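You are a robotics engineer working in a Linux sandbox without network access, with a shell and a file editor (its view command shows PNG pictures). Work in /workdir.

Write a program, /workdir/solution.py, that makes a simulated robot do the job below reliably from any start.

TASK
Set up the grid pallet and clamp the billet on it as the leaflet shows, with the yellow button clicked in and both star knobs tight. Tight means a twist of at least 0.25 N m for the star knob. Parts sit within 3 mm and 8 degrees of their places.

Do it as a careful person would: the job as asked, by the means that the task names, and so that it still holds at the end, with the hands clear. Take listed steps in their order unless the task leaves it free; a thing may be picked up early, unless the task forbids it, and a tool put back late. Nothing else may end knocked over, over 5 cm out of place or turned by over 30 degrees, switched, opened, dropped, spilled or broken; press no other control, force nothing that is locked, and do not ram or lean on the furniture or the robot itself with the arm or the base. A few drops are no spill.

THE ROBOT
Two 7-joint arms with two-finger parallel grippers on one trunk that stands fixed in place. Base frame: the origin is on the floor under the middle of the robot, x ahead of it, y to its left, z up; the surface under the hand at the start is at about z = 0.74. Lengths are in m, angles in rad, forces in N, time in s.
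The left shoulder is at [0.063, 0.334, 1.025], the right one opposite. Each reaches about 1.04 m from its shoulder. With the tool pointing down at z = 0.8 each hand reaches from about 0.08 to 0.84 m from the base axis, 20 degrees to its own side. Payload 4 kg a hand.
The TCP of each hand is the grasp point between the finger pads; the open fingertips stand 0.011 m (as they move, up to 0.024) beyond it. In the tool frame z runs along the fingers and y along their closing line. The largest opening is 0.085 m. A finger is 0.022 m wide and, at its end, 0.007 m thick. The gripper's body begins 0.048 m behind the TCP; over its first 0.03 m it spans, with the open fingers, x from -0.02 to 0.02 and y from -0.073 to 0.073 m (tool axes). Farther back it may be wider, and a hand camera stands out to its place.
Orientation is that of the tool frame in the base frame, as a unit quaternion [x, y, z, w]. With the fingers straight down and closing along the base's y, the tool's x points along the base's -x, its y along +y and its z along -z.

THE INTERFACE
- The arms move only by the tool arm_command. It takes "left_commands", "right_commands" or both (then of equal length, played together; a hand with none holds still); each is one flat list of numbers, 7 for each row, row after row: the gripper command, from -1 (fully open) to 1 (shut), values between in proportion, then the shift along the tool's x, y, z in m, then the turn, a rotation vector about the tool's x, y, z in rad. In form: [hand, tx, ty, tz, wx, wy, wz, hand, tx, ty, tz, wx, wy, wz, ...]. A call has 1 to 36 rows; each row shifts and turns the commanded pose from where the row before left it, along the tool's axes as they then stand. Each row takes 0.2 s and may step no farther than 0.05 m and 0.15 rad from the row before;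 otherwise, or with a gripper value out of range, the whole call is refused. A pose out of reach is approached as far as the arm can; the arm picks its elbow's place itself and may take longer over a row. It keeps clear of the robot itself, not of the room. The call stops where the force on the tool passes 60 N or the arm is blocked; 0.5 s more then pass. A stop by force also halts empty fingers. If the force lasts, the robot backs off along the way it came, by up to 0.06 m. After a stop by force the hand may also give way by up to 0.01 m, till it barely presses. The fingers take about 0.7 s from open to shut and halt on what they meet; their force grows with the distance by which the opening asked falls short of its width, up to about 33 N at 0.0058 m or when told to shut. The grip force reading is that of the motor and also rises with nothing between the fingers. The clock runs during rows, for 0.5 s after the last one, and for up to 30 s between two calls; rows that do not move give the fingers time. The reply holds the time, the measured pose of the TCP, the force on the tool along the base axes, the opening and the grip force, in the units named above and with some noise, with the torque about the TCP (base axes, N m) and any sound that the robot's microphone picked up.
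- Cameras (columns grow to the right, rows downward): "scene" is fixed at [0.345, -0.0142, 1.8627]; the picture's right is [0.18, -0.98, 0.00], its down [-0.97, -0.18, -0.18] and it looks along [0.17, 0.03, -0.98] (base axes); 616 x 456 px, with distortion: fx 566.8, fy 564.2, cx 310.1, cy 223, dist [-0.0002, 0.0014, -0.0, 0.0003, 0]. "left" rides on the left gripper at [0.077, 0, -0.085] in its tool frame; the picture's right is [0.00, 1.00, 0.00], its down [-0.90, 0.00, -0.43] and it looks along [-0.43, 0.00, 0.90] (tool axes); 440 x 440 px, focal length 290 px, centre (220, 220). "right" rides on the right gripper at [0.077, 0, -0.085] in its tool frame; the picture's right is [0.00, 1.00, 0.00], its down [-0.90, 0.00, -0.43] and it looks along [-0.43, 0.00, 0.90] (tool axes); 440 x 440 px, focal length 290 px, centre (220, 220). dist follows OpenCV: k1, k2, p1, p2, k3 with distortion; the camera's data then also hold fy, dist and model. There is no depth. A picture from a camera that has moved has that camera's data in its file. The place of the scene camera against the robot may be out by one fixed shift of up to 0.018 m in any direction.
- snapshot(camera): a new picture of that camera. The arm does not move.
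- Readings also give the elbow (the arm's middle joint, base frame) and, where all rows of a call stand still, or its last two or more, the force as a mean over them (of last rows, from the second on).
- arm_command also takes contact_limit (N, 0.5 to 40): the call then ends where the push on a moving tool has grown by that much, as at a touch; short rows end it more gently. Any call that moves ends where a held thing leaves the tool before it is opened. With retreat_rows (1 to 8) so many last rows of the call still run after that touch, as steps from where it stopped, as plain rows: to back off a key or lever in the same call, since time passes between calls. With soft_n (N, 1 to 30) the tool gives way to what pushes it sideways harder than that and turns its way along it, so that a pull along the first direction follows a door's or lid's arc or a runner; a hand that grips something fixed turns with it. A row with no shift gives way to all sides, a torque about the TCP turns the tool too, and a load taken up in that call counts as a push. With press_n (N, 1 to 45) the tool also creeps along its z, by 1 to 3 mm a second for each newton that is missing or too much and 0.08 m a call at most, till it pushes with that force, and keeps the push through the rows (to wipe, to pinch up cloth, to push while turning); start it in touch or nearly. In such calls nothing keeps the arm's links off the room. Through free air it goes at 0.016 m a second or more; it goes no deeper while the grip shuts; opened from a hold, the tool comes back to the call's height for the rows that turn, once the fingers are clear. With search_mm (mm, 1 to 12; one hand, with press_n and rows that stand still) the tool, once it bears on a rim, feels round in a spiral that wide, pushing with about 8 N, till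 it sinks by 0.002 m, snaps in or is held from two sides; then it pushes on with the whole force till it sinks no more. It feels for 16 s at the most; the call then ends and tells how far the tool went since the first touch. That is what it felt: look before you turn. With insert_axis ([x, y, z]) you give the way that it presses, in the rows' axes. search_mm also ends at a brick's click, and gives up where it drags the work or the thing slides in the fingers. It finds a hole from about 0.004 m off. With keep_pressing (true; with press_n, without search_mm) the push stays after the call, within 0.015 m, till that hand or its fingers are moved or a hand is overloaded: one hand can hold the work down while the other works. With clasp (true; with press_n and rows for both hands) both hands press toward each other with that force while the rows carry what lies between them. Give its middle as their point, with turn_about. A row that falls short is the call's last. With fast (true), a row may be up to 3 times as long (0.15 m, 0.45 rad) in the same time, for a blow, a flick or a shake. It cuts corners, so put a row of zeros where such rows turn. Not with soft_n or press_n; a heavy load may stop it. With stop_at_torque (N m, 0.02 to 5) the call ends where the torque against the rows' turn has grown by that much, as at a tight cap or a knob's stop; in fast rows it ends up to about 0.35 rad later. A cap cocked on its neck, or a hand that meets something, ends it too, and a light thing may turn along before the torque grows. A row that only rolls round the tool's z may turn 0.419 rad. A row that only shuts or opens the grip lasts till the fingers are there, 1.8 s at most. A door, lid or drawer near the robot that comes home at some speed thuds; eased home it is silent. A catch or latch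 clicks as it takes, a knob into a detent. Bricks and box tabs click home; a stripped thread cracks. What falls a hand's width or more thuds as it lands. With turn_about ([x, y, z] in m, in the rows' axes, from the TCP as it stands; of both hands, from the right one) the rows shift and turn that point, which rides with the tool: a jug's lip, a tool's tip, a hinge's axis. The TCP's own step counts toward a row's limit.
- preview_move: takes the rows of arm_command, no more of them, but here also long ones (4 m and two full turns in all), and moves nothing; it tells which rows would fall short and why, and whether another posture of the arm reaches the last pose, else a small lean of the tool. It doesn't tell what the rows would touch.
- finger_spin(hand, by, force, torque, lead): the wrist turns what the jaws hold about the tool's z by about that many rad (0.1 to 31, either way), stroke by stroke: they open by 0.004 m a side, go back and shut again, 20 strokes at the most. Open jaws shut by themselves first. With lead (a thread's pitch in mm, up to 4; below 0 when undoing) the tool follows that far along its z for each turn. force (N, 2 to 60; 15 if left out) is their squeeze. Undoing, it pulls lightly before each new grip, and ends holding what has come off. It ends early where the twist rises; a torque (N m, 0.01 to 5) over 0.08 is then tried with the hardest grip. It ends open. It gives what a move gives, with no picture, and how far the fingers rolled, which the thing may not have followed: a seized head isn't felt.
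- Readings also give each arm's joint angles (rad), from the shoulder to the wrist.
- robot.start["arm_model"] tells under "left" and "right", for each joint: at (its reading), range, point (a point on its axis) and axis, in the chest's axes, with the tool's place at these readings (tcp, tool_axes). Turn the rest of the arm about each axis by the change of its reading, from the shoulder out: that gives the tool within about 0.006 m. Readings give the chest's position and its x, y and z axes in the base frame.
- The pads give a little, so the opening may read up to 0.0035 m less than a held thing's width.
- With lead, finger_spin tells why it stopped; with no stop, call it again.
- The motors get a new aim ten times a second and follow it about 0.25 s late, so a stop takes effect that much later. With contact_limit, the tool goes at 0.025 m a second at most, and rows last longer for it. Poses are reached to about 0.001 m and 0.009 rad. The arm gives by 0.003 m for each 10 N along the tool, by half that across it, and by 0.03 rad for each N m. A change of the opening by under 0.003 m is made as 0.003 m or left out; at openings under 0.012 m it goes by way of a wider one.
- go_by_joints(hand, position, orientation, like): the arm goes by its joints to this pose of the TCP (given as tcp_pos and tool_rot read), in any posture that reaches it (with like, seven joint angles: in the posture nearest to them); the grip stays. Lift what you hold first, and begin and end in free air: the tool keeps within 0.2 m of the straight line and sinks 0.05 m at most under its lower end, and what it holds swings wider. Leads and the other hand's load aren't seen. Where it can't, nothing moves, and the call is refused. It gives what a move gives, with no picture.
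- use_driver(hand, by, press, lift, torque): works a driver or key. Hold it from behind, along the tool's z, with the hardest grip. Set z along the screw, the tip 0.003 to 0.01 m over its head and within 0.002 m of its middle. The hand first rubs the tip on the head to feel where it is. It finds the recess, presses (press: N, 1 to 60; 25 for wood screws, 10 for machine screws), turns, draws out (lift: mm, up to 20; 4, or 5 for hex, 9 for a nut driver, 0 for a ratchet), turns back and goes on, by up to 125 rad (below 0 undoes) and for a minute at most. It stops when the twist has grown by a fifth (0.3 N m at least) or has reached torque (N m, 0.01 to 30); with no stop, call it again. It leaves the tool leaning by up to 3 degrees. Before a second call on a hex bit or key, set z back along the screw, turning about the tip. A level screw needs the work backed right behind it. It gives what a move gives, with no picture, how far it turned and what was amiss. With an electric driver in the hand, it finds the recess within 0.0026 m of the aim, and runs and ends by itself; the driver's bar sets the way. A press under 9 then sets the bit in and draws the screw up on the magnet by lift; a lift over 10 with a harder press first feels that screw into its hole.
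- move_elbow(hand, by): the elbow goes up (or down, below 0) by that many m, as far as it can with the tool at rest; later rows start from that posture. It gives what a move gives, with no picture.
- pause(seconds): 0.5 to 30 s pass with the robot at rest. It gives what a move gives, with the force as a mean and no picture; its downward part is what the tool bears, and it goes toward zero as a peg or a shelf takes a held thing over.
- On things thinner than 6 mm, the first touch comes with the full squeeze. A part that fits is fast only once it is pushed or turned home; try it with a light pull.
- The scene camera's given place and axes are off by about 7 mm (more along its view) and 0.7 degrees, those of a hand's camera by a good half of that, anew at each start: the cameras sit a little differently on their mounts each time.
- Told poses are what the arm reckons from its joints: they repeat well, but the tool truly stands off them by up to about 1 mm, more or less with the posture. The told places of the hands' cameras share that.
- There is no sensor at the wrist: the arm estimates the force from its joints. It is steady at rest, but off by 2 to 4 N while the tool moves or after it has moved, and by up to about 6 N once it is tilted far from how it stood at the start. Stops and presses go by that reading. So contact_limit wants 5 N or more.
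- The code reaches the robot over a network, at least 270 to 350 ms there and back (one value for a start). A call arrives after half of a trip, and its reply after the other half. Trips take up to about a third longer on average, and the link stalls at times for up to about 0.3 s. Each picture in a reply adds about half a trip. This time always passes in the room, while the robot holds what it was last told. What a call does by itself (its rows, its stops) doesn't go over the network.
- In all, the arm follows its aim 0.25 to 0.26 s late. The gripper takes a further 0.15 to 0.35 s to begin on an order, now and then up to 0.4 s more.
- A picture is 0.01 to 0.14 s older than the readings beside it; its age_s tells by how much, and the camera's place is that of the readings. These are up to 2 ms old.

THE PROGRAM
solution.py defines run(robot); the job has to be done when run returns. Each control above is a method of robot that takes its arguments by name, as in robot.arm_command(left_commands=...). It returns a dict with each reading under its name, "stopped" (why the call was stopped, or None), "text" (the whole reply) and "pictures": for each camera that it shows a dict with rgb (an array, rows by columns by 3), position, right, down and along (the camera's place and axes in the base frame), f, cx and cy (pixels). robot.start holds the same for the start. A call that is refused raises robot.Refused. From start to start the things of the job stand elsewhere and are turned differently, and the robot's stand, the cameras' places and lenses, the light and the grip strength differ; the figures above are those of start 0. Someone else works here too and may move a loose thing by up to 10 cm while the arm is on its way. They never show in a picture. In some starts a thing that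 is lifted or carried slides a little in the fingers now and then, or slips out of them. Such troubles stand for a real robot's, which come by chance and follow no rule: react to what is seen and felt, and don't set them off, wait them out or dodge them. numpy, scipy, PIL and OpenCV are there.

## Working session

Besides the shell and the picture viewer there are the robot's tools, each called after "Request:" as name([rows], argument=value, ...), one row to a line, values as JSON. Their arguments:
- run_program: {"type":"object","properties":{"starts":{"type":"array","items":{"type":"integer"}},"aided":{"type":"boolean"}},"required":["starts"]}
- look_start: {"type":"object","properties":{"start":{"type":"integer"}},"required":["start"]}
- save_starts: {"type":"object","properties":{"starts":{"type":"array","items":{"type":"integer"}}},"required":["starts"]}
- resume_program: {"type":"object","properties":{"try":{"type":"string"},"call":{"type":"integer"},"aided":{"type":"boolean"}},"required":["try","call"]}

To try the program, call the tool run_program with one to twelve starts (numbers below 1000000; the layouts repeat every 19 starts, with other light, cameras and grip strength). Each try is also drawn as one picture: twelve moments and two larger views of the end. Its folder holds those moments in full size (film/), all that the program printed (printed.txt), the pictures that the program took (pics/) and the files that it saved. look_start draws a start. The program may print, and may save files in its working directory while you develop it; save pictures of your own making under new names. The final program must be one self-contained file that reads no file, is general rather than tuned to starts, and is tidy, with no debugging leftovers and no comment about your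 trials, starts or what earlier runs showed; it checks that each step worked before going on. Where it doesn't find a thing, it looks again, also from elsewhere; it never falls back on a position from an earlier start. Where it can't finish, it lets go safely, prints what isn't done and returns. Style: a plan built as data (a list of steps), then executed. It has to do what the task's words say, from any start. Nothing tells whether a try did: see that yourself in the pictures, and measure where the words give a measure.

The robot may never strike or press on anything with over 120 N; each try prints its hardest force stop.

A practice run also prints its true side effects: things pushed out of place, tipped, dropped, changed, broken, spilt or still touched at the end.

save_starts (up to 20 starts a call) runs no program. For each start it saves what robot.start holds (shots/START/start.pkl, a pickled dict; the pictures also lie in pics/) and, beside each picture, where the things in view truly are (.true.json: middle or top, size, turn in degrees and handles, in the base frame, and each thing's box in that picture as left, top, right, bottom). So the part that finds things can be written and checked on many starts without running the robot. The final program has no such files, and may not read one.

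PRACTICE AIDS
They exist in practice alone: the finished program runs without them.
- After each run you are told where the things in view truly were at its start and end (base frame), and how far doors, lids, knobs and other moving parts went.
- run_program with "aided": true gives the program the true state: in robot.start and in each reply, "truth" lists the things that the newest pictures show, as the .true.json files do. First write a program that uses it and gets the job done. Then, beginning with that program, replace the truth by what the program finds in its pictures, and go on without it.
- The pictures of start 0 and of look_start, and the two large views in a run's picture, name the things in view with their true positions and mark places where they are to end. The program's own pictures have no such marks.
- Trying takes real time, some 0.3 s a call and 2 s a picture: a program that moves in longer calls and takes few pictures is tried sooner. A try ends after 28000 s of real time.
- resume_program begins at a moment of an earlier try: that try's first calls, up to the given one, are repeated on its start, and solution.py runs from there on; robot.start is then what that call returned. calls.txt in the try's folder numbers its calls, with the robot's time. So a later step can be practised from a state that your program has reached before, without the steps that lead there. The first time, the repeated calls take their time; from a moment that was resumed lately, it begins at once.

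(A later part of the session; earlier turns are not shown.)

```bash
cd /workdir; cat src/f_job.py
```

```text
# ---------------------------------------------------------------- the plan

@dataclass(eq=False)
class Step:
    action: str                 # the method of Job that does it
    kind: Kind
    place: str
    seat: np.ndarray = None     # the part's final pose on the pallet
    way: tuple = ((0, 0, PEG + 2.5),)       # its last stretch, as offsets from the seat (mm)
    proud: float = 0.0          # how far above its seat it may stay for now (mm)
    drop: float = 0.0           # how far it may slide down by itself where the fingers lack room (mm)

    def __str__(self):
        return f"{self.action} the {self.kind.name} on {self.place}"


def on_grid(action, kind, name, height=0.0, yaw=0.0, **options):
    return Step(action, kind, name, flat(*GRID[name] * MM, height * MM, yaw), **options)


PLAN = [
    *(on_grid("mount", PAD, name, drop=4) for name in ("C3", "E3", "C2", "E2")),
    *(on_grid("mount", PIN, name) for name in ("B2", "C4", "E4")),
    *(on_grid("mount", POST, name) for name in ("A3", "G3")),
    on_grid("mount", BUTTON, "G5", proud=4, drop=4),
    on_grid("click", BUTTON, "G5"),
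    Step("inspect", PALLET, "the table"),
    Step("mount", BILLET, "the pads", flat(-0.3 * MM, -7 * MM, 12 * MM),
         ((1.3, -3.5, 61), (2.3, -3.5, 1.5), (0, -0.5, 1.5))),
    Step("mount", JAW, "C1 and E1", flat(0, -60 * MM, 0), ((0, -3, 26), (0, -3, PEG + 2.5), (0, 0, PEG + 2.5))),
    Step("inspect", BILLET, "the pads"),
    *(on_grid("mount", STRAP, name, 35.5, yaw, way=((0, 0, 37),)) for name, yaw in zip(STUDS, (0, np.pi))),
    Step("inspect", STRAP, "the studs"),
    *(on_grid("mount", WASHER, name, 50, way=((0, 0, 22.5),), drop=8) for name in STUDS),
    Step("inspect", WASHER, "the studs"),
    *(on_grid("mount", KNOB, name, 59.5, way=((0, 0, 13),), proud=6) for name in STUDS),
    *(on_grid("tighten", KNOB, name, 59.5) for name in STUDS),
]
ATTEMPTS = 16                   # for each step; each hop counts as one
TORQUE, TIGHT = 0.45, 0.33      # N m: what the knobs are turned with, and what they must hold


# ---------------------------------------------------------------- keeping track of the table

SURVEY = {"right": (-0.08, -0.3, -0.52), "left": (0.42, 0.22, 0.02)}


class Bench:
    """The two arms, and what their cameras have found on the table."""

    def __init__(self, robot):
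        self.robot = robot
        self.arms = {hand: Arm(robot, hand) for hand in HANDS}
        self.arm = self.arms["right"]       # the one at work
        self.things = []        # the pallet comes first
        self.lost = []          # kinds of which a thing has gone, and where it was last
        self.shunned = []       # poses of the tool that have failed

    @property
    def pallet(self):
        return self.things[0]

    def besides(self, thing):
        return [other for other in self.things if other is not thing]

    def lose(self, thing):
        """Forgets where a thing is, so that it gets looked for."""
        self.things.remove(thing)
        self.lost.append((thing.kind, thing.centre))

    def relief(self, wary=False):
        """What the arm at work has to keep clear of; if wary, also all that may have got onto the pallet."""
        unknown = [Thing(HEADROOM, self.pallet.pose)] if wary and self.things else []
        return Relief(self.besides(self.arm.load) + unknown, TABLE_Z + (0.05 if wary else 0.03))

    def relief_around(self, thing):
        """What is in the way of picking a thing up; the table counts as no higher than that thing allows."""
        feet = [Thing(FOOT, other.pose) for other in self.things if other.kind is LEAFLET]
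        on_foot = any(foot.holds(np.r_[thing.centre[:2], foot.centre[2]], 0) for foot in feet)
        return Relief(self.besides(thing), min(TABLE_Z, thing.corners[:, 2].min() - on_foot * FOOT_HEIGHT * MM))

    def park(self):
        arm, aside = self.arm, PARK[self.arm.hand]
        try:
            if not is_near(arm.aim, aside, 0.03, 0.2):
                arm.travel(aside, self.relief(wary=True))
        finally:
            if arm.is_twisted and arm.pose[2, 3] > aside[2, 3] - 0.08:
                arm.untwist(aside)

    def take_arm(self, hand):
        """Puts that hand to work, once the other one is out of its way."""
        if hand != self.arm.hand or self.arm.is_twisted:
            self.park()
        self.arm = self.arms[hand]
        return self.arm

    def look_at(self, point, yaw, tilt, distance, relief):
        """A view of a point from the free and easy pose that is most like the one asked for."""
        arm = self.arm
        options = np.array(list(product(np.arange(-12, 12) * np.pi / 12, np.arange(-2, 5) * 0.2, (0, 0.05, 0.12))))
        tools = np.array([aimed(point, yaw + turn, tilt + lean, distance + back) for turn, lean, back in options])
        costs = strain(posture(arm.hand, tools)) + abs(options) @ [1, 2, 6] + shyness(tools, self.shunned)
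        points, leaflet, around = arm.points, relief.leaflet, point + 0.012 * np.array([X, -X, Y, -Y])
        for index in np.argsort(costs)[:np.isfinite(costs).sum()]:
            screened = leaflet and hidden(around, (tools[index] @ CAMERA)[:3, 3], leaflet.shape, leaflet.pose).sum() > 1
            if not screened and relief.gaps(tools[[index]], points)[0, -1] > CLEARANCE:
                arm.travel(tools[index], relief)
                return arm.look()
        raise Mishap(f"the {arm.hand} hand can't look at {point.round(2)}")

    def look_round(self, point, distance, hand=None):
        """Views of a point from three sides."""
        arm = self.take_arm(hand or HANDS[int(point[1] < 0)])
        arm.opening = FULL_OPENING
        ahead = np.arctan2(*(point - SHOULDER[arm.hand])[1::-1])
        views, relief = [], self.relief(wary=True)
        for turn, tilt in ((1.4, 0.2), (0, 0.6), (-1.4, 0.2)):
            with suppress(Mishap):
                views.append(self.look_at(point, ahead + turn, tilt, distance, relief))
        return views

    def survey(self, yaw=0.0, height=1.16, rows=((0.5, 0.3), (0.7, 0.42))):
        """Views of the whole table."""
        views, relief = [], self.relief(wary=True)
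        for hand, ys in SURVEY.items():
            arm = self.take_arm(hand)
            arm.opening = FULL_OPENING
            for (x, tilt), order in zip(rows, (1, -1, 1)):
                for y in ys[::order]:
                    with suppress(Mishap):
                        arm.travel(aimed(np.array([x, y, height]), yaw, tilt, 0), relief)
                    views.append(arm.look())
        return views

    def find_pallet(self, views):
        """Finds the pallet anew; what is mounted on it goes along."""
        found = []
        find_missing(PALLET, views, found)
        if found and self.things:
            self.move_pallet(found[0].pose)
        self.things = self.things or found
        return bool(found)

    def move_pallet(self, pose):
        move = pose @ inv(self.pallet.pose)
        for thing in self.things:
            if thing.steps or thing is self.pallet:
                thing.pose = move @ thing.pose

    def find_pallet_and_leaflet(self, views):
        if not self.find_pallet(views):
            return False
        self.things[1:] = [best_leaflet(views, self.pallet)]
        return self.things[1].support > LEAFLET.enough

    def take_stock(self):
        """Calibrates both cameras on the fingers and the pallet, and finds everything."""
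        views = self.survey()
        for arm in self.arms.values():
            fit_mount([view for view in views if view.mount is arm.mount])
        if not self.find_pallet_and_leaflet(views):
            views += self.survey(0.4, 1.1, ((0.42, 0.2), (0.62, 0.2)))
            if not self.find_pallet_and_leaflet(views):
                raise Mishap("the pallet or the leaflet isn't to be seen")
        views += self.look_round(self.pallet.centre, 0.27)
        for arm in sorted(self.arms.values(), key=lambda arm: arm.mount is views[-1].mount):
            own = [view for view in views if view.mount is arm.mount]
            log("fingers", arm.hand, arm.mount * 1000)  #DEV
            self.pallet.pose = fit(PALLET.shape, self.pallet.pose, own, ON_TABLE, (6, 4, 3, 2, 1.5),
                                   mount=arm.mount, fingers=view_of_fingers(own)).pose
            log("calibrated", arm.hand, arm.mount * 1000, self.pallet.pose[:3, 3] * 1000)  #DEV
        self.things[1] = best_leaflet(views, self.pallet)
        for kind in KINDS:
            find_missing(kind, views, self.things)
        log_things(self.things)  #DEV
        for kind in KINDS:
            with suppress(Mishap):
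                self.look_closer(kind, views)

    def look_closer(self, kind, views, most=3):
        """Goes to the spots that may be a lacking thing of this kind; from close by, a weaker match will do."""
        visited = []
        while lacking(kind, self.things) and len(visited) < most:
            point = next_spot(kind, views, self.things, visited, 0.05)
            if point is None:
                break
            visited.append(point)
            close = self.look_round(point, 0.16 + 1.5 * kind.shape.radius)
            find_missing(kind, close, self.things, kind.least)
            log("closer", kind.name, point, "lacking", lacking(kind, self.things), [v.index for v in close])  #DEV

    def search_for(self, kind, point=None):
        """Looks for a lacking thing where it was last, then all over the table, then from other sides."""
        count = len(self.things)
        rounds = [self.survey, partial(self.survey, 0.5, 1.05, ((0.38, 0.2), (0.55, 0.2), (0.72, 0.3)))]
        if point is not None:
            rounds.insert(0, partial(self.look_round, np.r_[point[:2], TABLE_Z], 0.3))
        for look in rounds if lacking(kind, self.things) else ():
            views = look()
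            find_missing(kind, views, self.things)
            if len(self.things) == count:
                self.look_closer(kind, views)
            log("search", kind.name, point, "lacking", lacking(kind, self.things), [v.index for v in views])  #DEV
            if len(self.things) > count:
                log_things(self.things[-1:])  #DEV
                return True
        return False

    def refit_pallet(self, views):
        """Fits the pallet to the view that shows it best, and brings the other views in line with that one."""
        if not views:
            raise Mishap("the pallet can't be looked at")
        matches = [fit(PALLET.shape, self.pallet.pose, [view], ON_TABLE, (10, 7, 5, 3, 2, 1.5), self.things[1:])
                   for view in views]
        best = max(matches, key=lambda match: match.evidence)
        log_fit("pallet", PALLET, self.pallet.pose, best, [views[[m is best for m in matches].index(True)]])  #DEV
        if best.support < FOUND:
            self.lost.append((PALLET, self.pallet.centre))
            raise Mishap("the pallet isn't where it was")
        self.move_pallet(best.pose)
        for view, match in zip(views, matches):
            if match.support > FOUND:
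                view.told = best.pose @ inv(match.pose) @ view.told

    def refit_load(self, view):
        """Measures where the held part sits in the fingers; it may have slid down."""
        arm = self.arm
        thing, pose, others = arm.load, view.tool @ arm.held, self.besides(arm.load)
        freedom = IN_HAND @ np.kron(np.eye(2), view.tool[:3, :3].T)
        match = fit(thing.shape, pose, [view], freedom, (5, 4, 3, 2, 1.5), others)
        if match.support < 0.55 or not is_near(match.pose, pose, 1.8 * MM, 0.06):
            log_fit("held first", thing.kind, pose, match, [view], view.tool)  #DEV
            freedom = np.r_[freedom, [[0, 0, 0.005, 0, 0, 0]], 4 * freedom[4:5]]
            slid = [fit(thing.shape, raised(pose, -slide), [view], freedom, (6, 4, 3, 2, 1.5), others)
                    for slide in (0.001, 0.004, 0.007, 0.01)]
            match = max(match, *slid, key=lambda other: other.support)
        log_fit("held", thing.kind, pose, match, [view], view.tool)  #DEV
        if match.support > 0.4:
            thing.pose, arm.held = match.pose, inv(view.tool) @ match.pose


# ---------------------------------------------------------------- doing the steps

class Job(Bench):
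    """Works through the plan."""

    @property
    def pending(self):
        return [step for step in PLAN if not any(step in thing.steps for thing in self.things)]

    def resting_pose(self, step, like):
        """The pose of a part that has just been put in the step's seat."""
        return step.kind.like_pose(self.pallet.pose @ raised(step.seat, step.proud * MM), like)

    def sits(self, step, pose, distance, angle=0.105):
        """Whether a part in this pose is where the step wants it."""
        error = inv(self.pallet.pose @ step.seat) @ pose
        turn = wrap(yaw_of(error) * step.kind.symmetry) / step.kind.symmetry if step.kind.symmetry in (1, 2) else 0
        height = error[2, 3] - np.clip(error[2, 3], -1.5 * MM, step.proud * MM)
        return norm([*error[:2, 3], height]) < distance and error[2, 2] > np.cos(angle) and abs(turn) < angle

    def part_at(self, step):
        """The part that is in the step's seat, or on its way down into it."""
        step = next(other for other in PLAN if other.kind is step.kind and other.place == step.place)
        seated = (thing for thing in self.things if thing.kind is step.kind and self.sits(step, thing.pose, 2 * MM))
        return next(seated, None)

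    def loose(self, kind):
        """The parts of a kind to choose from; one that lies astray on the pallet comes first."""
        loose = [thing for thing in self.things if thing.kind is kind and not thing.steps]
        strays = [thing for thing in loose if self.pallet.holds(np.r_[thing.centre[:2], TABLE_Z + 0.01], 0)]
        return strays[:1] or loose

    def plan(self, step):
        """The loose part that is easiest to bring to the step's place and its first hop, or None."""
        kind, plans = step.kind, []
        goal = Station(kind, self.pallet.pose @ raised(step.seat, step.proud * MM * (kind is KNOB)), self.shunned,
                       drop=step.drop * MM)
        reliefs = {thing: self.relief_around(thing) for thing in self.loose(kind)}
        stops = []
        for most_roll, good_enough in ((0.16, 2 * HOP_COST + 1), (0.16, np.inf), (0.7, np.inf)):
            sources = {thing: Station(kind, thing.pose, self.shunned, np.inf, 0, most_roll) for thing in reliefs}
            for thing in sorted(sources, key=lambda thing: (sources[thing].picking + goal.putting).min()):
                hop = first_hop(sources[thing], goal, stops, reliefs[thing])
                plans += [(thing, hop)] if hop else []
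                if hop and hop.cost < HOP_COST + 1.2:
                    break
            if any(hop.cost < good_enough for _, hop in plans):
                return min(plans, key=lambda plan: plan[1].cost)
            stops = stops or stops_for(kind, self.pallet, Relief(self.things), self.shunned)
< truncated lines 294-319 >
...shift = flat(0, aside * MM, 0)
            if not arm.feel(way[:-1] * (aside == 0) + [over @ shift]):
                arm.home_in(over @ shift, min(0.8 * MM, play / 2))
                arm.feel([tool @ shift])
            if arm.pose[2, 3] < tool[2, 3] + 2.5 * MM:
                return
            if arm.pose[2, 3] > over[2, 3] + 3 * MM:
                break
        raise Mishap(f"the fingers met something beside the {thing.kind.name}", tool)

    def pick_up(self, thing, hop):
        """Looks at a part from close by, grips it as the hop says, and lifts it clear."""
        arm, relief, planned = self.arm, self.relief(), hop.source @ hop.grip
        yaw, tilt, _ = tool_angles(planned[:3, :3])
        arm.opening = opening_for(hop.width)
        views = [self.look_at(thing.centre, yaw, 0.05 if tilt > 0.25 else 0.45, 0.17 + thing.shape.radius, relief)]
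        arm.travel(arm.clear_above(planned, relief), relief)
        views.append(arm.look())
        self.sight(thing, views)
        thing.pose = thing.kind.like_pose(thing.pose, hop.source)
        tool = thing.pose @ hop.grip
        if not is_near(tool, planned, 0.006, 0.2):
            raise Mishap(f"the {thing.kind.name} lies otherwise than it seemed")
        self.reach_round(thing, tool, (arm.opening - hop.width) / 2)
        arm.set_opening(0)
        if abs(arm.width - hop.width + MM) > 4 * MM:
            arm.set_opening(opening_for(hop.width))
            self.lose(thing)
            raise Mishap(f"the grip on the {thing.kind.name} failed", tool)
        held = inv(arm.pose) @ thing.pose
        off_centre = apply(held, thing.shape.centre) - apply(inv(hop.grip), thing.shape.centre)
        arm.load, arm.held = thing, shifted(held, -Y * off_centre[1])
        if arm.rise(self.relief()):
            self.let_go()
            raise Mishap(f"the {thing.kind.name} doesn't come free", tool)

    def let_go(self):
        """Opens the fingers a little and draws them up."""
        arm = self.arm
        arm.load = None
        arm.set_opening(opening_for(arm.width + MM))
        arm.follow(arm.way_up(self.relief()), 0.015)

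    def lower(self, pose, drop=0.0):
        """Sets the load down on the table, or wherever it comes to bear."""
        arm, relief = self.arm, self.relief()
        arm.travel(arm.clear_above(raised(pose, drop) @ inv(arm.held), relief), relief)
        self.refit_load(arm.look())
        arm.feel(arm.way_down(raised(pose, drop or -2 * MM) @ inv(arm.held), relief), force=6)

    def insert(self, hop, step):
        """Brings the load along the step's way into its seat."""
        arm, relief = self.arm, self.relief()
        seat = at_height(inv(self.pallet.pose) @ hop.target, step.seat[2, 3])
        start, depth = np.add(step.way[0], [0, 0, 4]), max(step.proud, hop.drop / MM)

        def tool_at(*offset):
            return self.pallet.pose @ shifted(seat, np.multiply(offset, MM)) @ inv(arm.held)

        def measure():
            view = arm.look()
            self.refit_load(view)
            self.refit_pallet([view])

        def is_in():
            log("seated at", (arm.pose - tool_at(0, 0, 0))[:3, 3] * 1000)  #DEV
            return arm.pose[2, 3] < tool_at(0, 0, depth + 2.7)[2, 3]

        arm.travel(arm.clear_above(tool_at(*start), relief), relief)
        measure()
        if arm.feel([at_height(tool_at(*start), arm.aim[2, 3]), tool_at(*start)]):
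            raise Mishap(f"the {step.kind.name} met something on its way down", arm.pose)
        for _ in range(3):
            measure()
            for offset in step.way:
                arm.feel([tool_at(*offset)], force=8)
            if len(step.way) == 1:
                arm.home_in(tool_at(*step.way[0]))
            bottom = tool_at(*step.way[-1][:2], hop.drop / MM or depth - 1.5)
            arm.feel([bottom], 0.002, 6)
            if not is_in():
                arm.feel_round()
            if not is_in():
                arm.feel_to(bottom[2, 3], 0.0015, 12)
            if is_in() or arm.feel_to(tool_at(*start)[2, 3], force=12):
                return
            arm.follow([tool_at(*start)], 0.01)
        raise Mishap(f"the {step.kind.name} doesn't go in", arm.pose)

    def recover(self, hop, step):
        """Frees the hand after a mishap: a load that it still holds goes back where it came from."""
        arm, thing = self.arm, self.arm.load
        over_seat = thing and hop.last and norm((thing.pose - hop.target)[:2, 3]) < 0.015
        with suppress(Mishap):
            if thing and arm.width > 4 * MM:
                if not arm.rise(self.relief()):
                    self.lower(hop.source)
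                self.let_go()
        if arm.load and arm.width > 4 * MM:
            with suppress(Mishap):
                arm.feel_to(TABLE_Z)
            self.let_go()
        elif arm.load and over_seat:
            thing.pose = self.resting_pose(step, hop.target)
        elif arm.load:
            self.lose(thing)
        arm.load = None
        arm.rise(self.relief(wary=True), 20)

    def hop(self, step, thing, hop):
        """Moves a part one hop nearer to the step's place."""
        log_hop(step, thing, hop)  #DEV
        self.take_arm(hop.hand).snapped = False
        try:
            self.pick_up(thing, hop)
            if hop.last:
                self.insert(hop, step)
                thing.pose = self.resting_pose(step, thing.pose)
            else:
                self.lower(hop.target, hop.drop)
                thing.pose = hop.target
            self.let_go()
        except Mishap as mishap:
            self.note(step, mishap)
            self.recover(hop, step)

    def match_seat(self, thing, step, views, freedom):
        """The best fit of a part to the views, starting from the poses that it may have in its seat."""
        seat = thing.kind.like_pose(self.pallet.pose @ step.seat, thing.pose)
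        turns = np.arange(4) * np.pi / 12 if thing.kind is KNOB else [0]
        heights = {0, step.proud * MM, max(0, round((thing.pose - seat)[2, 3], 3))}
        poses = [seat @ flat(0, 0, height, turn) for height, turn in product(heights, turns)]
        match = max((fit(thing.shape, pose, views, freedom, (8, 6, 4, 3, 2, 1.5), self.besides(thing))
                     for pose in poses), key=lambda match: match.evidence)
        log_fit("placed e%.0f" % match.evidence, thing.kind, seat, match, views)  #DEV
        return match

    def confirm(self, thing, step):
        """Looks whether a part sits as the step wants it, and again from other sides in case of doubt."""
        views = [self.arm.look()]
        for doubt, tolerance in ((False, 2 * MM), (True, 3 * MM)):
            if doubt or not views[0].shows(thing.centre):
                views += self.look_round(thing.centre, 0.18, self.arm.hand)
            self.refit_pallet(views)
            match = self.match_seat(thing, step, views, SLIDE)
            if doubt:
                leaning = self.match_seat(thing, step, views, FREE)
                match = leaning if leaning.support > match.support + 0.06 else match
            if match.support > 0.45 and self.sits(step, match.pose, tolerance):
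                seat = self.pallet.pose @ step.seat
                height = np.clip((match.pose - seat)[2, 3], 0, step.proud * MM)
                thing.pose = frame(match.pose[:3, :3], raised(seat, height)[:3, 3])
                thing.steps += (step,)
                return
        thing.steps = ()
        if match.support > 0.45:
            thing.pose = match.pose
        else:
            self.sight(thing, views)
        raise Mishap(f"the {thing.kind.name} doesn't sit right")

    def hover(self, thing, point, opening, tilts):
        """Brings the handiest arm over a point of a part; gives the pose that has the fingertips there."""
        turns = [tool_rotation(yaw, tilt) for yaw, tilt in product(np.arange(24) * np.pi / 12, tilts)]
        tools = np.array([frame(turn, point - turn @ [-0.009 * (turn[2, 0] > 0.1), 0, fingertip(opening)])
                          for turn in turns])
        costs = np.array([strain(posture(hand, tools)) + 0.2 * norm(tools - arm.aim, axis=(1, 2))
                          for hand, arm in self.arms.items()])
        costs += 3 * tools[:, 2, 0] + shyness(tools, self.shunned)
        costs += Relief(self.besides(thing)).crowding(tools, opening)
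        if not np.isfinite(costs).any():
            raise Mishap(f"the fingers can't get at the {thing.kind.name}")
        hand_index, index = np.unravel_index(costs.argmin(), costs.shape)
        arm, relief, on_thing = self.take_arm(HANDS[hand_index]), self.relief(), inv(thing.pose) @ tools[index]
        arm.opening = opening_for(opening + 0.008)
        arm.travel(arm.clear_above(tools[index], relief), relief)
        if thing.steps:
            self.refit_pallet([arm.look()])
        tool = thing.pose @ on_thing
        arm.home_in(arm.way_down(tool, relief)[0])
        return tool

    def make_room(self, thing):
        """Pushes a part that the fingers can't get round to where there is more room."""
        relief, body = Relief(self.besides(thing), 0), apply(thing.pose, thing.shape.solids[0].edges[:, POINT])
        middle = body.mean(0)

        def room(way):
            gaps = relief.gaps([flat(*way * length) for length in (0.01, 0.02, 0.03)], body)
            return (gaps > -2 * MM).sum() - norm(middle + 0.03 * way - 0.5 * X)

        ways = [rot(Z * turn * np.pi / 8) @ X for turn in range(16)]
        ways = [way for way in ways if not relief.overhangs(middle + 0.03 * way, 0)]
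        for way in sorted(ways, key=room, reverse=True):
            in_line = body[abs((body - middle) @ np.cross(way, Z)) < 0.014]
            behind = middle + way * (((in_line - middle) @ way).min() - 0.017)
            with suppress(Mishap):
                tool = self.hover(thing, behind, 0, (0, 0.25, 0.5, 0.75))
                self.arm.set_opening(0)
                if not self.arm.feel(self.arm.way_down(tool, self.relief())):
                    self.arm.feel([shifted(tool, 0.04 * way)], force=6)
                self.arm.rise(self.relief(), 20)
                break
        self.lose(thing)

    def mount(self, step):
        """Brings a part a hop nearer to the step's seat, and confirms it once it is there."""
        if not self.part_at(step):
            if not self.loose(step.kind) and not self.search_for(step.kind):
                raise Mishap(f"no {step.kind.name} is to be seen")
            plan, first = self.plan(step), self.loose(step.kind)[0]
            if not plan:
                self.sight(first, self.look_round(first.centre, 0.2))
                plan = self.plan(step)
            if plan:
                self.hop(step, *plan)
            else:
                self.make_room(first)
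        if thing := self.part_at(step):
            self.confirm(thing, step)

    def click(self, step):
        """Pushes the button home with the tips of the shut fingers."""
        thing = self.part_at(step)
        tool = self.hover(thing, apply(thing.pose, Z * 0.015), 0, (0, 0.25, 0.5, 0.75))
        self.arm.set_opening(0)
        self.arm.feel([raised(tool, -0.004)], force=6)
        for force in (20, 36):
            self.arm.feel_to(tool[2, 3] - 0.04, 0.0015, force)
            log("click", (self.arm.pose - tool)[:3, 3] * 1000, [arm.snapped for arm in self.arms.values()])  #DEV
            if any(arm.snapped for arm in self.arms.values()):
                break
        self.arm.follow([raised(tool, 0.025)], 0.015)
        self.arm.set_opening(0.04)
        self.confirm(thing, step)

    def tighten(self, step):
        """Turns the knob down till it hardly yields any more to a firm twist."""
        thing = self.part_at(step)
        tool = self.hover(thing, apply(thing.pose, Z * 0.005), 0.035, (0,))
        try:
            if self.arm.feel([tool]):
                raise Mishap("the fingers met something beside the knob", tool)
            self.arm.home_in(tool)
            spins = (self.arm.spin(TORQUE) for _ in range(8))
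            if not any(rolled < 1.2 and twist > TIGHT for rolled, twist in spins):
                raise Mishap("the knob doesn't get tight")
        finally:
            self.arm.set_opening(0.055)
            self.arm.rise(self.relief(), 20)
        self.confirm(thing, step)

    def check_seats(self):
        """Looks at the pallet from three sides: the steps of a part that has left its seat are undone."""
        views = self.look_round(self.pallet.centre, 0.25, self.arm.hand)
        self.refit_pallet(views)
        for thing in [thing for thing in self.things[1:] if thing.steps]:
            step = thing.steps[-1]
            match = self.match_seat(thing, step, views, SLIDE)
            astray = match.support > 0.6 and not self.sits(step, match.pose, 3.5 * MM, 0.14)
            if astray:      # or it only leans a little
                astray = not self.sits(step, self.match_seat(thing, step, views, FREE).pose, 3.5 * MM, 0.14)
            if astray or match.evidence < -15:
                print(f"a {thing.kind.name} has left its seat")
                self.lose(thing)

    def inspect(self, step):
        """Makes sure that all is still in its seat before more parts cover it."""
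        self.check_seats()
        if not self.lost:
            self.pallet.steps += (step,)

    def note(self, step, mishap):
        print(f"{step}: {mishap}")
        log_mishap(mishap)  #DEV
        if mishap.tool is not None:
            self.shunned.append(mishap.tool)

    def find_lost(self):
        """Looks for the things that have gone from where they were."""
        while self.lost:
            kind, point = self.lost.pop()
            if kind is PALLET:
                self.find_pallet(self.survey())
            else:
                self.search_for(kind, point)

    def work(self):
        """Does the steps in their order, each as often as it takes, within reason."""
        attempts = Counter()
        if not dev_begin(self):  #DEV
            self.take_stock()
        while self.pending and attempts[self.pending[0]] < ATTEMPTS:
            step = self.pending[0]
            attempts[step] += 1
            if dev_step(self, step, attempts[step]): break  #DEV
            try:
                self.find_lost()
                getattr(self, step.action)(step)
            except Mishap as mishap:
                self.note(step, mishap)
        self.check_seats()

    def withdraw(self):
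        """Parks the arm at work with its fingers open; the other one is parked already."""
        with suppress(Mishap):
            self.arm.rise(self.relief(wary=True), 20)
            self.arm.opening = FULL_OPENING
            self.park()


def run(robot):
    robot = dev_robot(robot)  #DEV
    job = Job(robot)
    try:
        job.work()
    except Mishap as mishap:
        print(mishap)
    job.withdraw()
    for step in job.pending:
        print("not done:", step)
    dev_end(job)  #DEV
```

```bash
cd /workdir; sed -n 290,322p src/f_job.py; cat src/b_shapes.py src/b_shapes2.py src/c_view2.py
```

```text
                    break
            if any(hop.cost < good_enough for _, hop in plans):
                return min(plans, key=lambda plan: plan[1].cost)
            stops = stops or stops_for(kind, self.pallet, Relief(self.things), self.shunned)
        return None

    def sight(self, thing, views):
        """Measures a thing anew in close views."""
        others = self.besides(thing)
        matches = [fit(thing.shape, thing.pose, views, AT_REST, others=others)]
        for radius in (0.008, 0.02):
            seen = recognise(thing.kind, thing.centre, views, others, radius)
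            matches.append(fit(thing.shape, seen.pose, views, AT_REST, others=others))
            match = max(matches, key=lambda match: match.evidence)
            if match.support > 0.55:
                break
        log_fit("sight", thing.kind, thing.pose, match, views)  #DEV
        if match.support < thing.kind.least:
            self.lose(thing)
            raise Mishap(f"the {thing.kind.name} isn't where it was")
        thing.pose = match.pose

    def reach_round(self, thing, tool, play):
        """Brings the open fingers down round a part; where they have little play, they feel to either side."""
        arm = self.arm
        way = arm.way_down(tool, self.relief())
        depth = thing.corners[:, 2].max() - apply(tool, arm.points)[:, 2].min() + 3 * MM
        over = raised(tool, depth) if len(way) == 2 else tool @ flat(0, 0, -0.025)
        for aside in (0, 1.1, -1.1, 2.2, -2.2) if play < 2 * MM else (0,):
            shift = flat(0, aside * MM, 0)
            if not arm.feel(way[:-1] * (aside == 0) + [over @ shift]):
                arm.home_in(over @ shift, min(0.8 * MM, play / 2))
                arm.feel([tool @ shift])


# ---------------------------------------------------------------- shapes (in mm)

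GREY = 0        # the first of a picture's channels; the depths of blue, green, red and yellow follow

# The columns of an edge sample: its place and direction, the normals of its two faces, its length and its paint.
POINT, TANGENT, FACE_A, FACE_B = (slice(first, first + 3) for first in (0, 3, 6, 9))
LENGTH, CHANNEL, SIGN, EXACTNESS, SIDES = range(12, 17)


class Paint(NamedTuple):
    channel: int            # the picture's channel that shows it
    sign: int               # of that channel's step from outside to inside; 0 for either
    exactness: float = 1.0  # of its edges: glints make them vague
    sides: float = 1.0      # how well the edges show that don't bound a top face


BLUE, GREEN, RED, YELLOW = (Paint(channel, 1) for channel in range(1, 5))
BLACK, BRIGHT, BRASS = Paint(GREY, -1), Paint(GREY, 1), YELLOW._replace(sides=0.4)
METAL, STEEL = Paint(GREY, 0, sides=0.1), Paint(GREY, 0, exactness=0.2)


def hull_planes(points):
    """The faces of the convex hull, each as its outward normal and its offset."""
    planes = ConvexHull(points).equations
    return planes[np.unique(planes[:, :3].round(3), axis=0, return_index=True)[1]]


def edge_samples(starts, ends, faces_a, faces_b, paint, spacing):
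    """Samples along straight edges, one row for each."""
    starts, ends, faces_a, faces_b = (np.reshape(a, (-1, 3)) for a in (starts, ends, faces_a, faces_b))
    lengths = norm(ends - starts, axis=1)
    counts = np.ceil(lengths / (spacing * MM)).astype(int)
    edge = np.repeat(np.arange(len(counts)), counts)
    along = np.concatenate([(np.arange(n) + 0.5) / n for n in counts])[:, None]
    span = (ends - starts)[edge]
    return np.c_[starts[edge] + along * span, unit(span), faces_a[edge], faces_b[edge],
                 (lengths / counts)[edge], np.tile(paint, (len(edge), 1))]


@dataclass
class Solid:
    """A piece of a shape: its edges for the cameras, and a convex core that hides things."""
    edges: np.ndarray
    corners: np.ndarray
    core: np.ndarray


def loft(rings, paint, spacing=2.5, inset=0.4):
    """The solid through a stack of outlines, which run anticlockwise round the stack's axis."""
    rings = np.asarray(rings, float) * MM
    ahead = np.roll(rings, -1, axis=1)
    sides = unit(np.cross(ahead[1:] - rings[:-1], rings[1:] - ahead[:-1]))
    cap = np.broadcast_to(unit(np.cross(rings[0], ahead[0]).sum(0)), (1, *rings.shape[1:]))
    faces = np.concatenate([-cap, sides, cap])
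    edges = np.r_[edge_samples(rings, ahead, faces[:-1], faces[1:], paint, spacing),
                  edge_samples(rings[:-1], rings[1:], np.roll(sides, 1, axis=1), sides, paint, spacing)]
    corners = rings.reshape(-1, 3)
    return Solid(edges, corners, hull_planes(corners) + [0, 0, 0, inset * MM])


def circle(radius, z, x=0.0, y=0.0, count=24):
    angles = np.arange(count) * 2 * np.pi / count
    radius = radius / np.cos(np.pi / count) ** 0.7
    return np.c_[x + radius * np.cos(angles), y + radius * np.sin(angles), np.full(count, z)]


def rod(radius, low, high, paint, chamfers=(0, 0), x=0.0, y=0.0):
    """An upright cylinder."""
    profile = {low + chamfers[0]: radius, high - chamfers[1]: radius,
               low: radius - chamfers[0], high: radius - chamfers[1]}
    return loft([circle(profile[z], z, x, y) for z in sorted(profile)], paint)


def extruded(profile, half_width, paint, spacing=2.5):
    """A profile in x and z, drawn out along y."""
    return loft([[(x, y, z) for x, z in profile] for y in (half_width, -half_width)], paint, spacing)


def block(xs, ys, zs, paint, spacing=2.5):
    outline = [(xs[0], ys[0]), (xs[1], ys[0]), (xs[1], ys[1]), (xs[0], ys[1])]
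    return loft([[(x, y, z) for x, y in outline] for z in zs], paint, spacing)


def hole(radius, z, paint, x=0.0, y=0.0, facing=1, count=12):
    """The rim of a hole in a level face, as edge samples."""
    rim = circle(radius * np.cos(np.pi / count) ** -0.3, z, x, y, count) * MM
    ahead = np.roll(rim, -1, axis=0)
    inward = unit(rim.mean(0) - (rim + ahead) / 2)
    return edge_samples(rim, ahead, facing * Z + 0 * rim, 0.01 * inward - facing * Z, paint, 10)


class Shape:
    """Solids, and further edges on them such as the rims of holes."""

    def __init__(self, solids, holes=()):
        self.solids = solids
        self.edges = np.concatenate([solid.edges for solid in solids] + list(holes))
        self.corners = np.concatenate([solid.corners for solid in solids] or [self.edges[:, POINT]])
        self.centre = (self.corners.min(0) + self.corners.max(0)) / 2
        self.radius = norm(self.corners - self.centre, axis=1).max()


# ---------------------------------------------------------------- the hand

FULL_OPENING = 0.085
PIECES_IN_VIEW = 9          # of the hand's boxes, those that its camera sees
BOX_CORNERS = np.array([[x, y, z] for x in (0, 1) for y in (0, 1) for z in (0, 1)])


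def fingertip(opening):
    """How far the fingertips stand beyond the TCP."""
    return np.sqrt(0.0575 ** 2 - (opening / 2 - 0.0057) ** 2) - 0.033


def opening_for(width):
    return min(width + 8 * MM, FULL_OPENING)


def gripper(opening):
    """The hand as boxes in the tool frame, each by its eight corners, the fingers first."""
    inner, tip = opening / 2 / MM, fingertip(opening) / MM
    crank = 0.8 * (1 - opening / FULL_OPENING) - 0.119
    knuckle = np.array([30.6, -83.5]) + 31.7 * np.array([np.cos(crank), np.sin(crank)])

    def link(a, b, width, thickness):
        along = np.subtract(b, a)
        across = unit(along)[::-1] * [thickness, -thickness]
        return np.c_[(BOX_CORNERS[:, 0] - 0.5) * width,
                     a + BOX_CORNERS[:, 2:] * along + (BOX_CORNERS[:, 1:2] - 0.5) * across]

    finger = [link((inner + 3.75, tip - 38), (inner + 3.75, tip), 22, 7.5),
              link((inner + 19, tip - 50), (inner + 7, tip - 8), 20, 13),
              link((13.2, -77.5), (inner + 10, tip - 40), 39, 12),
              link(knuckle - [0, 6], (inner + 25, tip - 43), 27, 14)]
    rest = [link((0, -78), (0, -48), 40, 56), link((0, -150), (0, -78), 76, 82),
            link((0, -360), (0, -150), 90, 90), link((0, -118), (0, -72), 30, 42) - [41, 0, 0],
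            link((0, -124), (0, -76), 66, 34) + [68, 0, 0]]
    return np.array(finger + [piece * [1, -1, 1] for piece in finger] + rest) * MM


def finger_pad(side):
    """The edges of the dark inner face of a wide open finger."""
    starts = np.array([(11, 43.85, -23), (-11, 42.55, -23), (-8, 42.55, 11.2)]) * [MM, side * MM, MM]
    spans, outward = np.array([31 * Z, 31 * Z, 16 * X]) * MM, np.array([X, -X, Z])
    return edge_samples(starts, starts + spans, [-side * Y] * 3, side * Y + 0.01 * outward, BLACK, 1.0)


FINGER_PADS = Shape([], [finger_pad(1), finger_pad(-1)])


def resting(shape, rotation, x, y, floor):
    """The pose of a shape with its centre over (x, y) and its lowest point on a floor."""
    centre = rotation @ shape.centre
    return frame(rotation, (x - centre[0], y - centre[1], floor - (shape.corners @ rotation[2]).min()))


def search(shape, poses, views, radius, others=(), freedom=SLIDE):
    """Tries each pose at all places within a radius and fits the best of them."""
    step = np.clip(shape.radius / 20, 2 * MM, 8 * MM)
    ticks = np.arange(-(radius // step), radius // step + 1) * step
    shifts = np.array([(x, y, 0) for x in ticks for y in ticks if np.hypot(x, y) <= radius])
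    ranked = []
    for pose in poses:
        found, total = np.zeros(len(shifts)), np.full(len(shifts), 15.0)
        for view in views[:3] if shape.radius < 0.1 else views:
            contour = Contour(view, shape, pose, others, most=90)
            if not contour:
                continue
            places = view.pixels(contour.points[:, None] + shifts @ view.camera[:3, :3])
            width = (contour.normals * (0.8 * step * view.focal / contour.points[:, 2:].clip(0.05)).clip(1.5))[:, None]
            strength = contour.contrast(*contour.sample(places - width), *contour.sample(places + width))
            found += contour.weights @ np.nan_to_num(strength / (strength + 0.15))
            total += contour.weights @ (np.isfinite(strength) + 0.03)
        best = np.argmax(found / total)
        ranked.append((found[best] / total[best], shifted(pose, shifts[best])))
    ranked.sort(key=lambda entry: -entry[0])
    reaches = np.array([4, 3, 2, 1.5]) * (step / (2 * MM)) ** np.array([0.7, 0.5, 0.3, 0])
    return max((fit(shape, pose, views, freedom, reaches, others) for _, pose in ranked[:8]),
               key=lambda match: match.evidence)
```

```bash
cd /workdir; cat src/c_view.py; cat cases.py; cat t1.py; cat build.py
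```

```text
# ---------------------------------------------------------------- pictures

CAMERA = frame(np.array([[0, -0.9026, -0.4305], [1, 0, 0], [0, -0.4305, 0.9026]]), (0.077, 0, -0.085))


class View:
    """A picture of a hand's camera, with the camera's place on the tool and the opening of the fingers."""

    def __init__(self, picture, lens, mount, opening=None):
        axes = np.array([picture["right"], picture["down"], picture["along"]]).T
        self.told = frame(Rotation.from_matrix(axes).as_matrix(), picture["position"])
        self.tool = self.told @ inv(frame(CAMERA[:3, :3], lens))
        self.picture, self.lens, self.mount, self.opening = picture, lens, mount, opening
        self.focal, self.centre = picture["f"], np.array([picture["cx"], picture["cy"]]) - 0.5
        self.size = len(picture["rgb"])

    @cached_property
    def layers(self):
        """Brightness and the depth of each colour, one below the other; what the gripper hides is blank."""
        rgb = cv2.GaussianBlur(self.picture["rgb"].astype(np.float32), (0, 0), 0.6) + 1
        blank = np.ones(rgb.shape[:2], np.uint8)
        blank[1:-1, 1:-1] = 0
        for corners in () if self.opening is None else gripper(self.opening)[:PIECES_IN_VIEW]:
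            self.cover(blank, apply(self.tool, corners))
        seen = rgb[blank == 0]
        r, g, b = np.moveaxis(rgb / np.median(seen / seen.mean(1, keepdims=True), axis=0), 2, 0)
        layers = np.stack([(r + g + b) / 3, b - np.maximum(r, g), g - np.maximum(r, b),
                           r - g - abs(g - b), np.minimum(r, g) - b]).clip(0)
        layers /= np.median(layers[GREY][blank == 0])
        layers[:, blank > 0] = np.nan
        return layers.reshape(-1, rgb.shape[1])

    @property
    def camera(self):
        return self.told @ frame(rot(self.mount[3:]), self.mount[:3])

    def pixels(self, local):
        return local[..., :2] / np.maximum(local[..., 2:], 0.01) * self.focal + self.centre

    def cover(self, mask, corners):
        """Marks what a convex body covers in the picture."""
        outline = cv2.convexHull(self.pixels(apply(inv(self.camera), corners)).astype(np.int32))
        cv2.fillConvexPoly(mask, outline, 1)
        cv2.polylines(mask, [outline], True, 1, 4)

    def sample(self, channel, pixels):
        pixels = pixels.astype(np.float32).clip(0, self.size - 1)
        rows = pixels[..., 1] + np.float32(self.size) * np.asarray(channel, np.float32)
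        return cv2.remap(self.layers, pixels[..., 0], rows, cv2.INTER_LINEAR)

    def shows(self, point):
        return bool(np.isfinite(self.sample(GREY, self.pixels(apply(inv(self.camera), point))[None, None])))


def hidden(points, eye, shape, pose):
    """Which points the shape hides from the eye."""
    points, eye = apply(inv(pose), points), apply(inv(pose), eye)
    result = np.zeros(len(points), bool)
    for solid in shape.solids:
        near = points @ solid.core[:, :3].T + solid.core[:, 3]
        far = solid.core[:, :3] @ eye + solid.core[:, 3]
        crossing = near / (near - far + 1e-12)
        enter = np.where(near > far, crossing, 0).max(1)
        leave = np.where(near > far, 1, crossing).min(1)
        result |= np.maximum(enter, 0) < leave
    return result


def visible_edges(shape, pose, eye, others, most):
    """The samples of a shape's outline and creases that the eye sees, which are creases, and how thinned they are."""
    edges = shape.edges
    rays = apply(inv(pose), eye) - edges[:, POINT]
    front_a, front_b = ((edges[:, face] * rays).sum(1) > 0 for face in (FACE_A, FACE_B))
    crease = front_a & front_b & ((edges[:, FACE_A] * edges[:, FACE_B]).sum(1) < 0.75)
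    index = np.flatnonzero((front_a != front_b) | crease)
    stride = 1 + len(index) // most
    index = index[::stride]
    points = apply(pose, edges[index, POINT])
    clear = ~hidden(points, eye, shape, pose)
    sight = unit(apply(pose, shape.centre) - eye)
    for other in others:
        offset = other.centre - eye
        if norm(offset - sight * (offset @ sight)) < other.shape.radius + 1.3 * shape.radius:
            clear &= ~hidden(points, eye, other.shape, other.pose)
    return edges[index[clear]], crease[index[clear]], stride


class Contour:
    """The edges of a shape that a view should show, in the camera's axes and as pixels."""

    def __init__(self, view, shape, pose, others=(), most=2000):
        self.view = view
        edges, crease, stride = visible_edges(shape, pose, view.camera[:3, 3], others, most)
        relative = inv(view.camera) @ pose
        self.points = apply(relative, edges[:, POINT])
        across = np.cross(unit(self.points), edges[:, TANGENT] @ relative[:3, :3].T)
        outward = (edges[:, FACE_A] + edges[:, FACE_B]) @ relative[:3, :3].T
        self.across = unit(across) * np.sign((across * outward).sum(1, keepdims=True))
        self.pixels, self.normals = view.pixels(self.points), unit(self.across[:, :2])
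        scale = view.focal / np.maximum(self.points[:, 2], 0.01)
        self.gain = scale / norm(self.across[:, :2], axis=1).clip(0.1)      # pixels for each m across an edge

        upper = np.maximum(edges[:, FACE_A] @ pose[2, :3], edges[:, FACE_B] @ pose[2, :3]) > 0.8
        bend = 1 - (edges[:, FACE_A] * edges[:, FACE_B]).sum(1)
        salience = np.where(upper, 1, edges[:, SIDES]) * np.where(crease & (edges[:, SIDES] == 1), 0.4 * bend, 1)
        self.weights = stride * edges[:, LENGTH] * norm(across, axis=1) * scale * salience
        self.exactness = edges[:, EXACTNESS]
        self.channels = np.where(crease, GREY, edges[:, CHANNEL])[:, None]
        self.signs = np.where(crease, 0, edges[:, SIGN])[:, None]

    def __len__(self):
        return len(self.points)

    def sample(self, pixels):
        return self.view.sample(GREY, pixels) + 0.3, self.view.sample(self.channels, pixels)

    def contrast(self, grey_in, paint_in, grey_out, paint_out):
        """The step in brightness or in depth of colour, counted in the sense that the paint asks for."""
        steps = np.where(self.channels == GREY, 2 * (grey_in - grey_out) / (grey_in + grey_out),
                         paint_in / grey_in - paint_out / grey_out)
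        return np.where(self.signs == 0, abs(steps), (steps * self.signs).clip(0))

    def find_edges(self, reach):
        """For each sample the distance to the likeliest edge in pixels, and the trust in it."""
        offsets = np.arange(-np.ceil(reach) - 2, np.ceil(reach) + 2.1, 0.5)
        grey, paint = self.sample(self.pixels[:, None] + self.normals[:, None] * offsets[:, None])
        wide = self.contrast(grey[:, :-8], paint[:, :-8], grey[:, 8:], paint[:, 8:])
        narrow = self.contrast(grey[:, 2:-6], paint[:, 2:-6], grey[:, 6:-2], paint[:, 6:-2])
        contrast = np.nan_to_num(np.where(self.channels == GREY, narrow, 0.7 * wide))
        slope = np.hypot(grey[:, 1:-5] - grey[:, 5:-1], (paint[:, 1:-5] - paint[:, 5:-1]) * (self.channels != GREY))
        before, here, after = slope[:, :-2], slope[:, 1:-1], slope[:, 2:]
        offsets = offsets[4:-4]
        peak = (here >= before) & (here > after)
        best = (peak * np.sqrt(contrast) * np.exp(-0.7 * (offsets / reach) ** 2)).argmax(1)
        at_best = np.arange(len(best)), best
        before, here, after, peak, contrast = (values[at_best] for values in (before, here, after, peak, contrast))
        distance = offsets[best] + np.where(peak, 0.25 * (after - before) / (2 * here - before - after).clip(1e-6), 0)
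        self.weights = self.weights * np.isfinite(wide[:, len(offsets) // 2])
        return distance, peak * contrast ** 2 / (contrast ** 2 + 0.07 ** 2)


# ---------------------------------------------------------------- fitting shapes to pictures

# How far a thing is likely to be shifted and turned from where it is thought to be.
SLIDE = np.diag([0.01, 0.01, 0.001, 0.002, 0.002, 0.3])
FREE = np.diag([0.01, 0.01, 0.005, 0.15, 0.15, 0.3])
AT_REST = np.diag([0.01, 0.01, 0.002, 0.015, 0.015, 0.3])
ON_TABLE = np.diag([0.005, 0.005, 0.002, 0.005, 0.005, 0.1])
IN_HAND = np.diag([0.0012, 0.0008, 0.0008, 0.01, 0.04, 0.01])
BEARINGS = np.array([[np.cos(angle), np.sin(angle)] for angle in np.arange(6) * np.pi / 6])
MOUNT_SPREAD = np.array([0.004, 0.004, 0.008, 0.01, 0.01, 0.01])
FINGER_WEIGHT = 20


@dataclass
class Match:
    pose: np.ndarray
    support: float          # the share of the expected edges that the pictures show, the worst bearing counting half
    evidence: float         # their length, less a part of that of all expected edges


def measure_edges(contour, reach):
    """For each sample the distance to its edge, the trust in that edge, and its weight in a fit."""
    distance, trust = contour.find_edges(reach)
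    spread = 1.8 + 30 * (0.25 * MM * contour.gain) ** 2
    return distance, trust, contour.weights * contour.exactness * trust / spread / (1 + (2.5 * distance / reach) ** 2)


def fit(shape, pose, views, freedom=SLIDE, reaches=(4, 3, 2, 1.5), others=(), mount=None, fingers=None):
    """Moves a shape onto its edges in the views.

    The rows of freedom are the likely shifts and turns about its centre. A camera's mount is fitted along,
    and is then also held by a view of the fingers.
    """
    centre, start = apply(pose, shape.centre), pose
    count = len(freedom)
    state = np.r_[np.zeros(count), [] if mount is None else mount / MOUNT_SPREAD]
    for reach in reaches:
        normal, gradient = np.eye(len(state)), -state
        found, total = np.zeros(len(BEARINGS)), np.full(len(BEARINGS), 8.0)
        contours = [Contour(view, shape, pose, others) for view in views]
        for contour in contours + ([Contour(fingers, FINGER_PADS, fingers.tool)] if fingers else []):
            if not contour:
                continue
            distance, trust, weights = measure_edges(contour, reach)
            camera = contour.view.camera
            across = contour.across @ camera[:3, :3].T
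            slopes = np.c_[across, np.cross(apply(camera, contour.points) - centre, across)] @ freedom.T
            if contour.view is fingers:
                slopes, weights = 0 * slopes, FINGER_WEIGHT * weights
            if mount is not None:
                slopes = np.c_[slopes, -np.c_[contour.across, np.cross(contour.points, contour.across)] * MOUNT_SPREAD]
            slopes *= contour.gain[:, None]
            normal += slopes.T @ (slopes * weights[:, None])
            gradient = gradient + slopes.T @ (weights * distance)
            slack = (0.7 + 0.4 * MM * contour.gain) / contour.exactness ** 0.3
            shares = contour.weights[:, None] * (unit(across[:, :2]) @ BEARINGS.T) ** 2
            found += (trust * np.exp(-0.5 * (distance / slack) ** 2)) @ shares
            total += shares.sum(0)
        state = state + np.linalg.solve(normal, gradient)
        move = state[:count] @ freedom
        pose = frame(rot(move[3:]), centre + move[:3]) @ shifted(start, -centre)
        if mount is not None:
            mount[:] = state[count:] * MOUNT_SPREAD
    support = (found.sum() / total.sum() + (found / total).min()) / 2
    return Match(pose, support, (support - 0.45) * total.mean())


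def view_of_fingers(views):
    """The mean of views with the fingers wide open: they stay sharp in it, and all else fades."""
    last = views[-1]
    rgb = np.mean([view.picture["rgb"] for view in views if view.opening > FULL_OPENING - MM], axis=0)
    return View({**last.picture, "rgb": rgb}, last.lens, last.mount)


def fit_mount(views):
    """Fits how a camera sits on its gripper to where its views show the fingers."""
    fingers, tries = view_of_fingers(views), []
    for shift in product((-0.005, 0, 0.005), (-0.005, 0, 0.005), (-0.008, 0, 0.008)):
        fingers.mount = np.r_[shift, 0, 0, 0]
        match = fit(FINGER_PADS, fingers.tool, [], SLIDE, (10, 7, 5, 3, 2, 1.5), mount=fingers.mount, fingers=fingers)
        tries.append((match.support, fingers.mount))
    views[-1].mount[:] = max(tries, key=lambda entry: entry[0])[1]
from fv import *
import off,time
def state(R,view):
    """things known at the last fit before a view, less nothing"""
    f=[f for f in R.F if max(f['views'])<view][-1]
    return unpack(f['things'])
def case(run,kind,idx,near):
    R=Run(run); things=state(R,idx[0]); k=K[kind]
    gone=min((t for t in things if t.kind is k and not t.steps),key=lambda t:norm(t.centre[:2]-near))
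    return k,[R.view(i) for i in idx],[t for t in things if t is not gone],R
from fv import *
import off,time
off.DEBUG=1
R=Run('030_start12010')
def go(n,idx,kind,drop=None):
    things=unpack(R.F[n]['things'])
    if drop is not None: things=[t for t in things if not(t.kind is K[kind] and norm((t.centre-drop)[:2])<0.02)]
    print([t.centre for t in things if t.kind is K[kind]])
    T=time.time(); m=len(things); find_missing(K[kind],[R.view(i) for i in idx],things); log_things(things[m:]); print('%.1fs'%(time.time()-T))
go(115,[88,89,90],'strap clamp',np.array([.515,.113,0]))
go(115,[94,95,96],'strap clamp',np.array([.515,.113,0]))
go(123,[107,108,109],'strap clamp',np.array([.514,.066,0]))
go(149,[146,147,148],'washer',np.array([.572,-.013,0]))
"""build.py [final] [last=N] [resume=run/stateNN.pkl]"""
import glob,sys,pickle,re
a=dict(x.split('=') if '=' in x else (x,1) for x in sys.argv[1:])
src=''.join(open(f).read() for f in sorted(glob.glob('/workdir/src/*.py')))
if 'final' in a:
    out=[];ded=False
    for l in src.split('\n'):
        if l.endswith('#DEV'): ded=l.strip().startswith('if not dev_begin'); continue
        out.append(l[4:] if ded else l); ded=False
    src=re.sub(r'\n{4,}','\n\n\n','\n'.join(out))
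else:
    res=open(a['resume'],'rb').read() if 'resume' in a else None
    if res: print('call',pickle.loads(res)['call'])
    src+='\nDROP='+a.get('drop','0')+'\nDEV_RUN=True\nFORCE=[%s]\nONLY=[%s]\nLAST=%s\nMAXM=%s\nMAXT=%s\nRESUME=%r\n'%(a.get('force',''),a.get('only',''),a.get('last',99),a.get('maxm',4),a.get('maxt',1800),res)+open('/workdir/devhooks.py').read()
open('/workdir/solution.py','w').write(src); compile(src,'s','exec')
```

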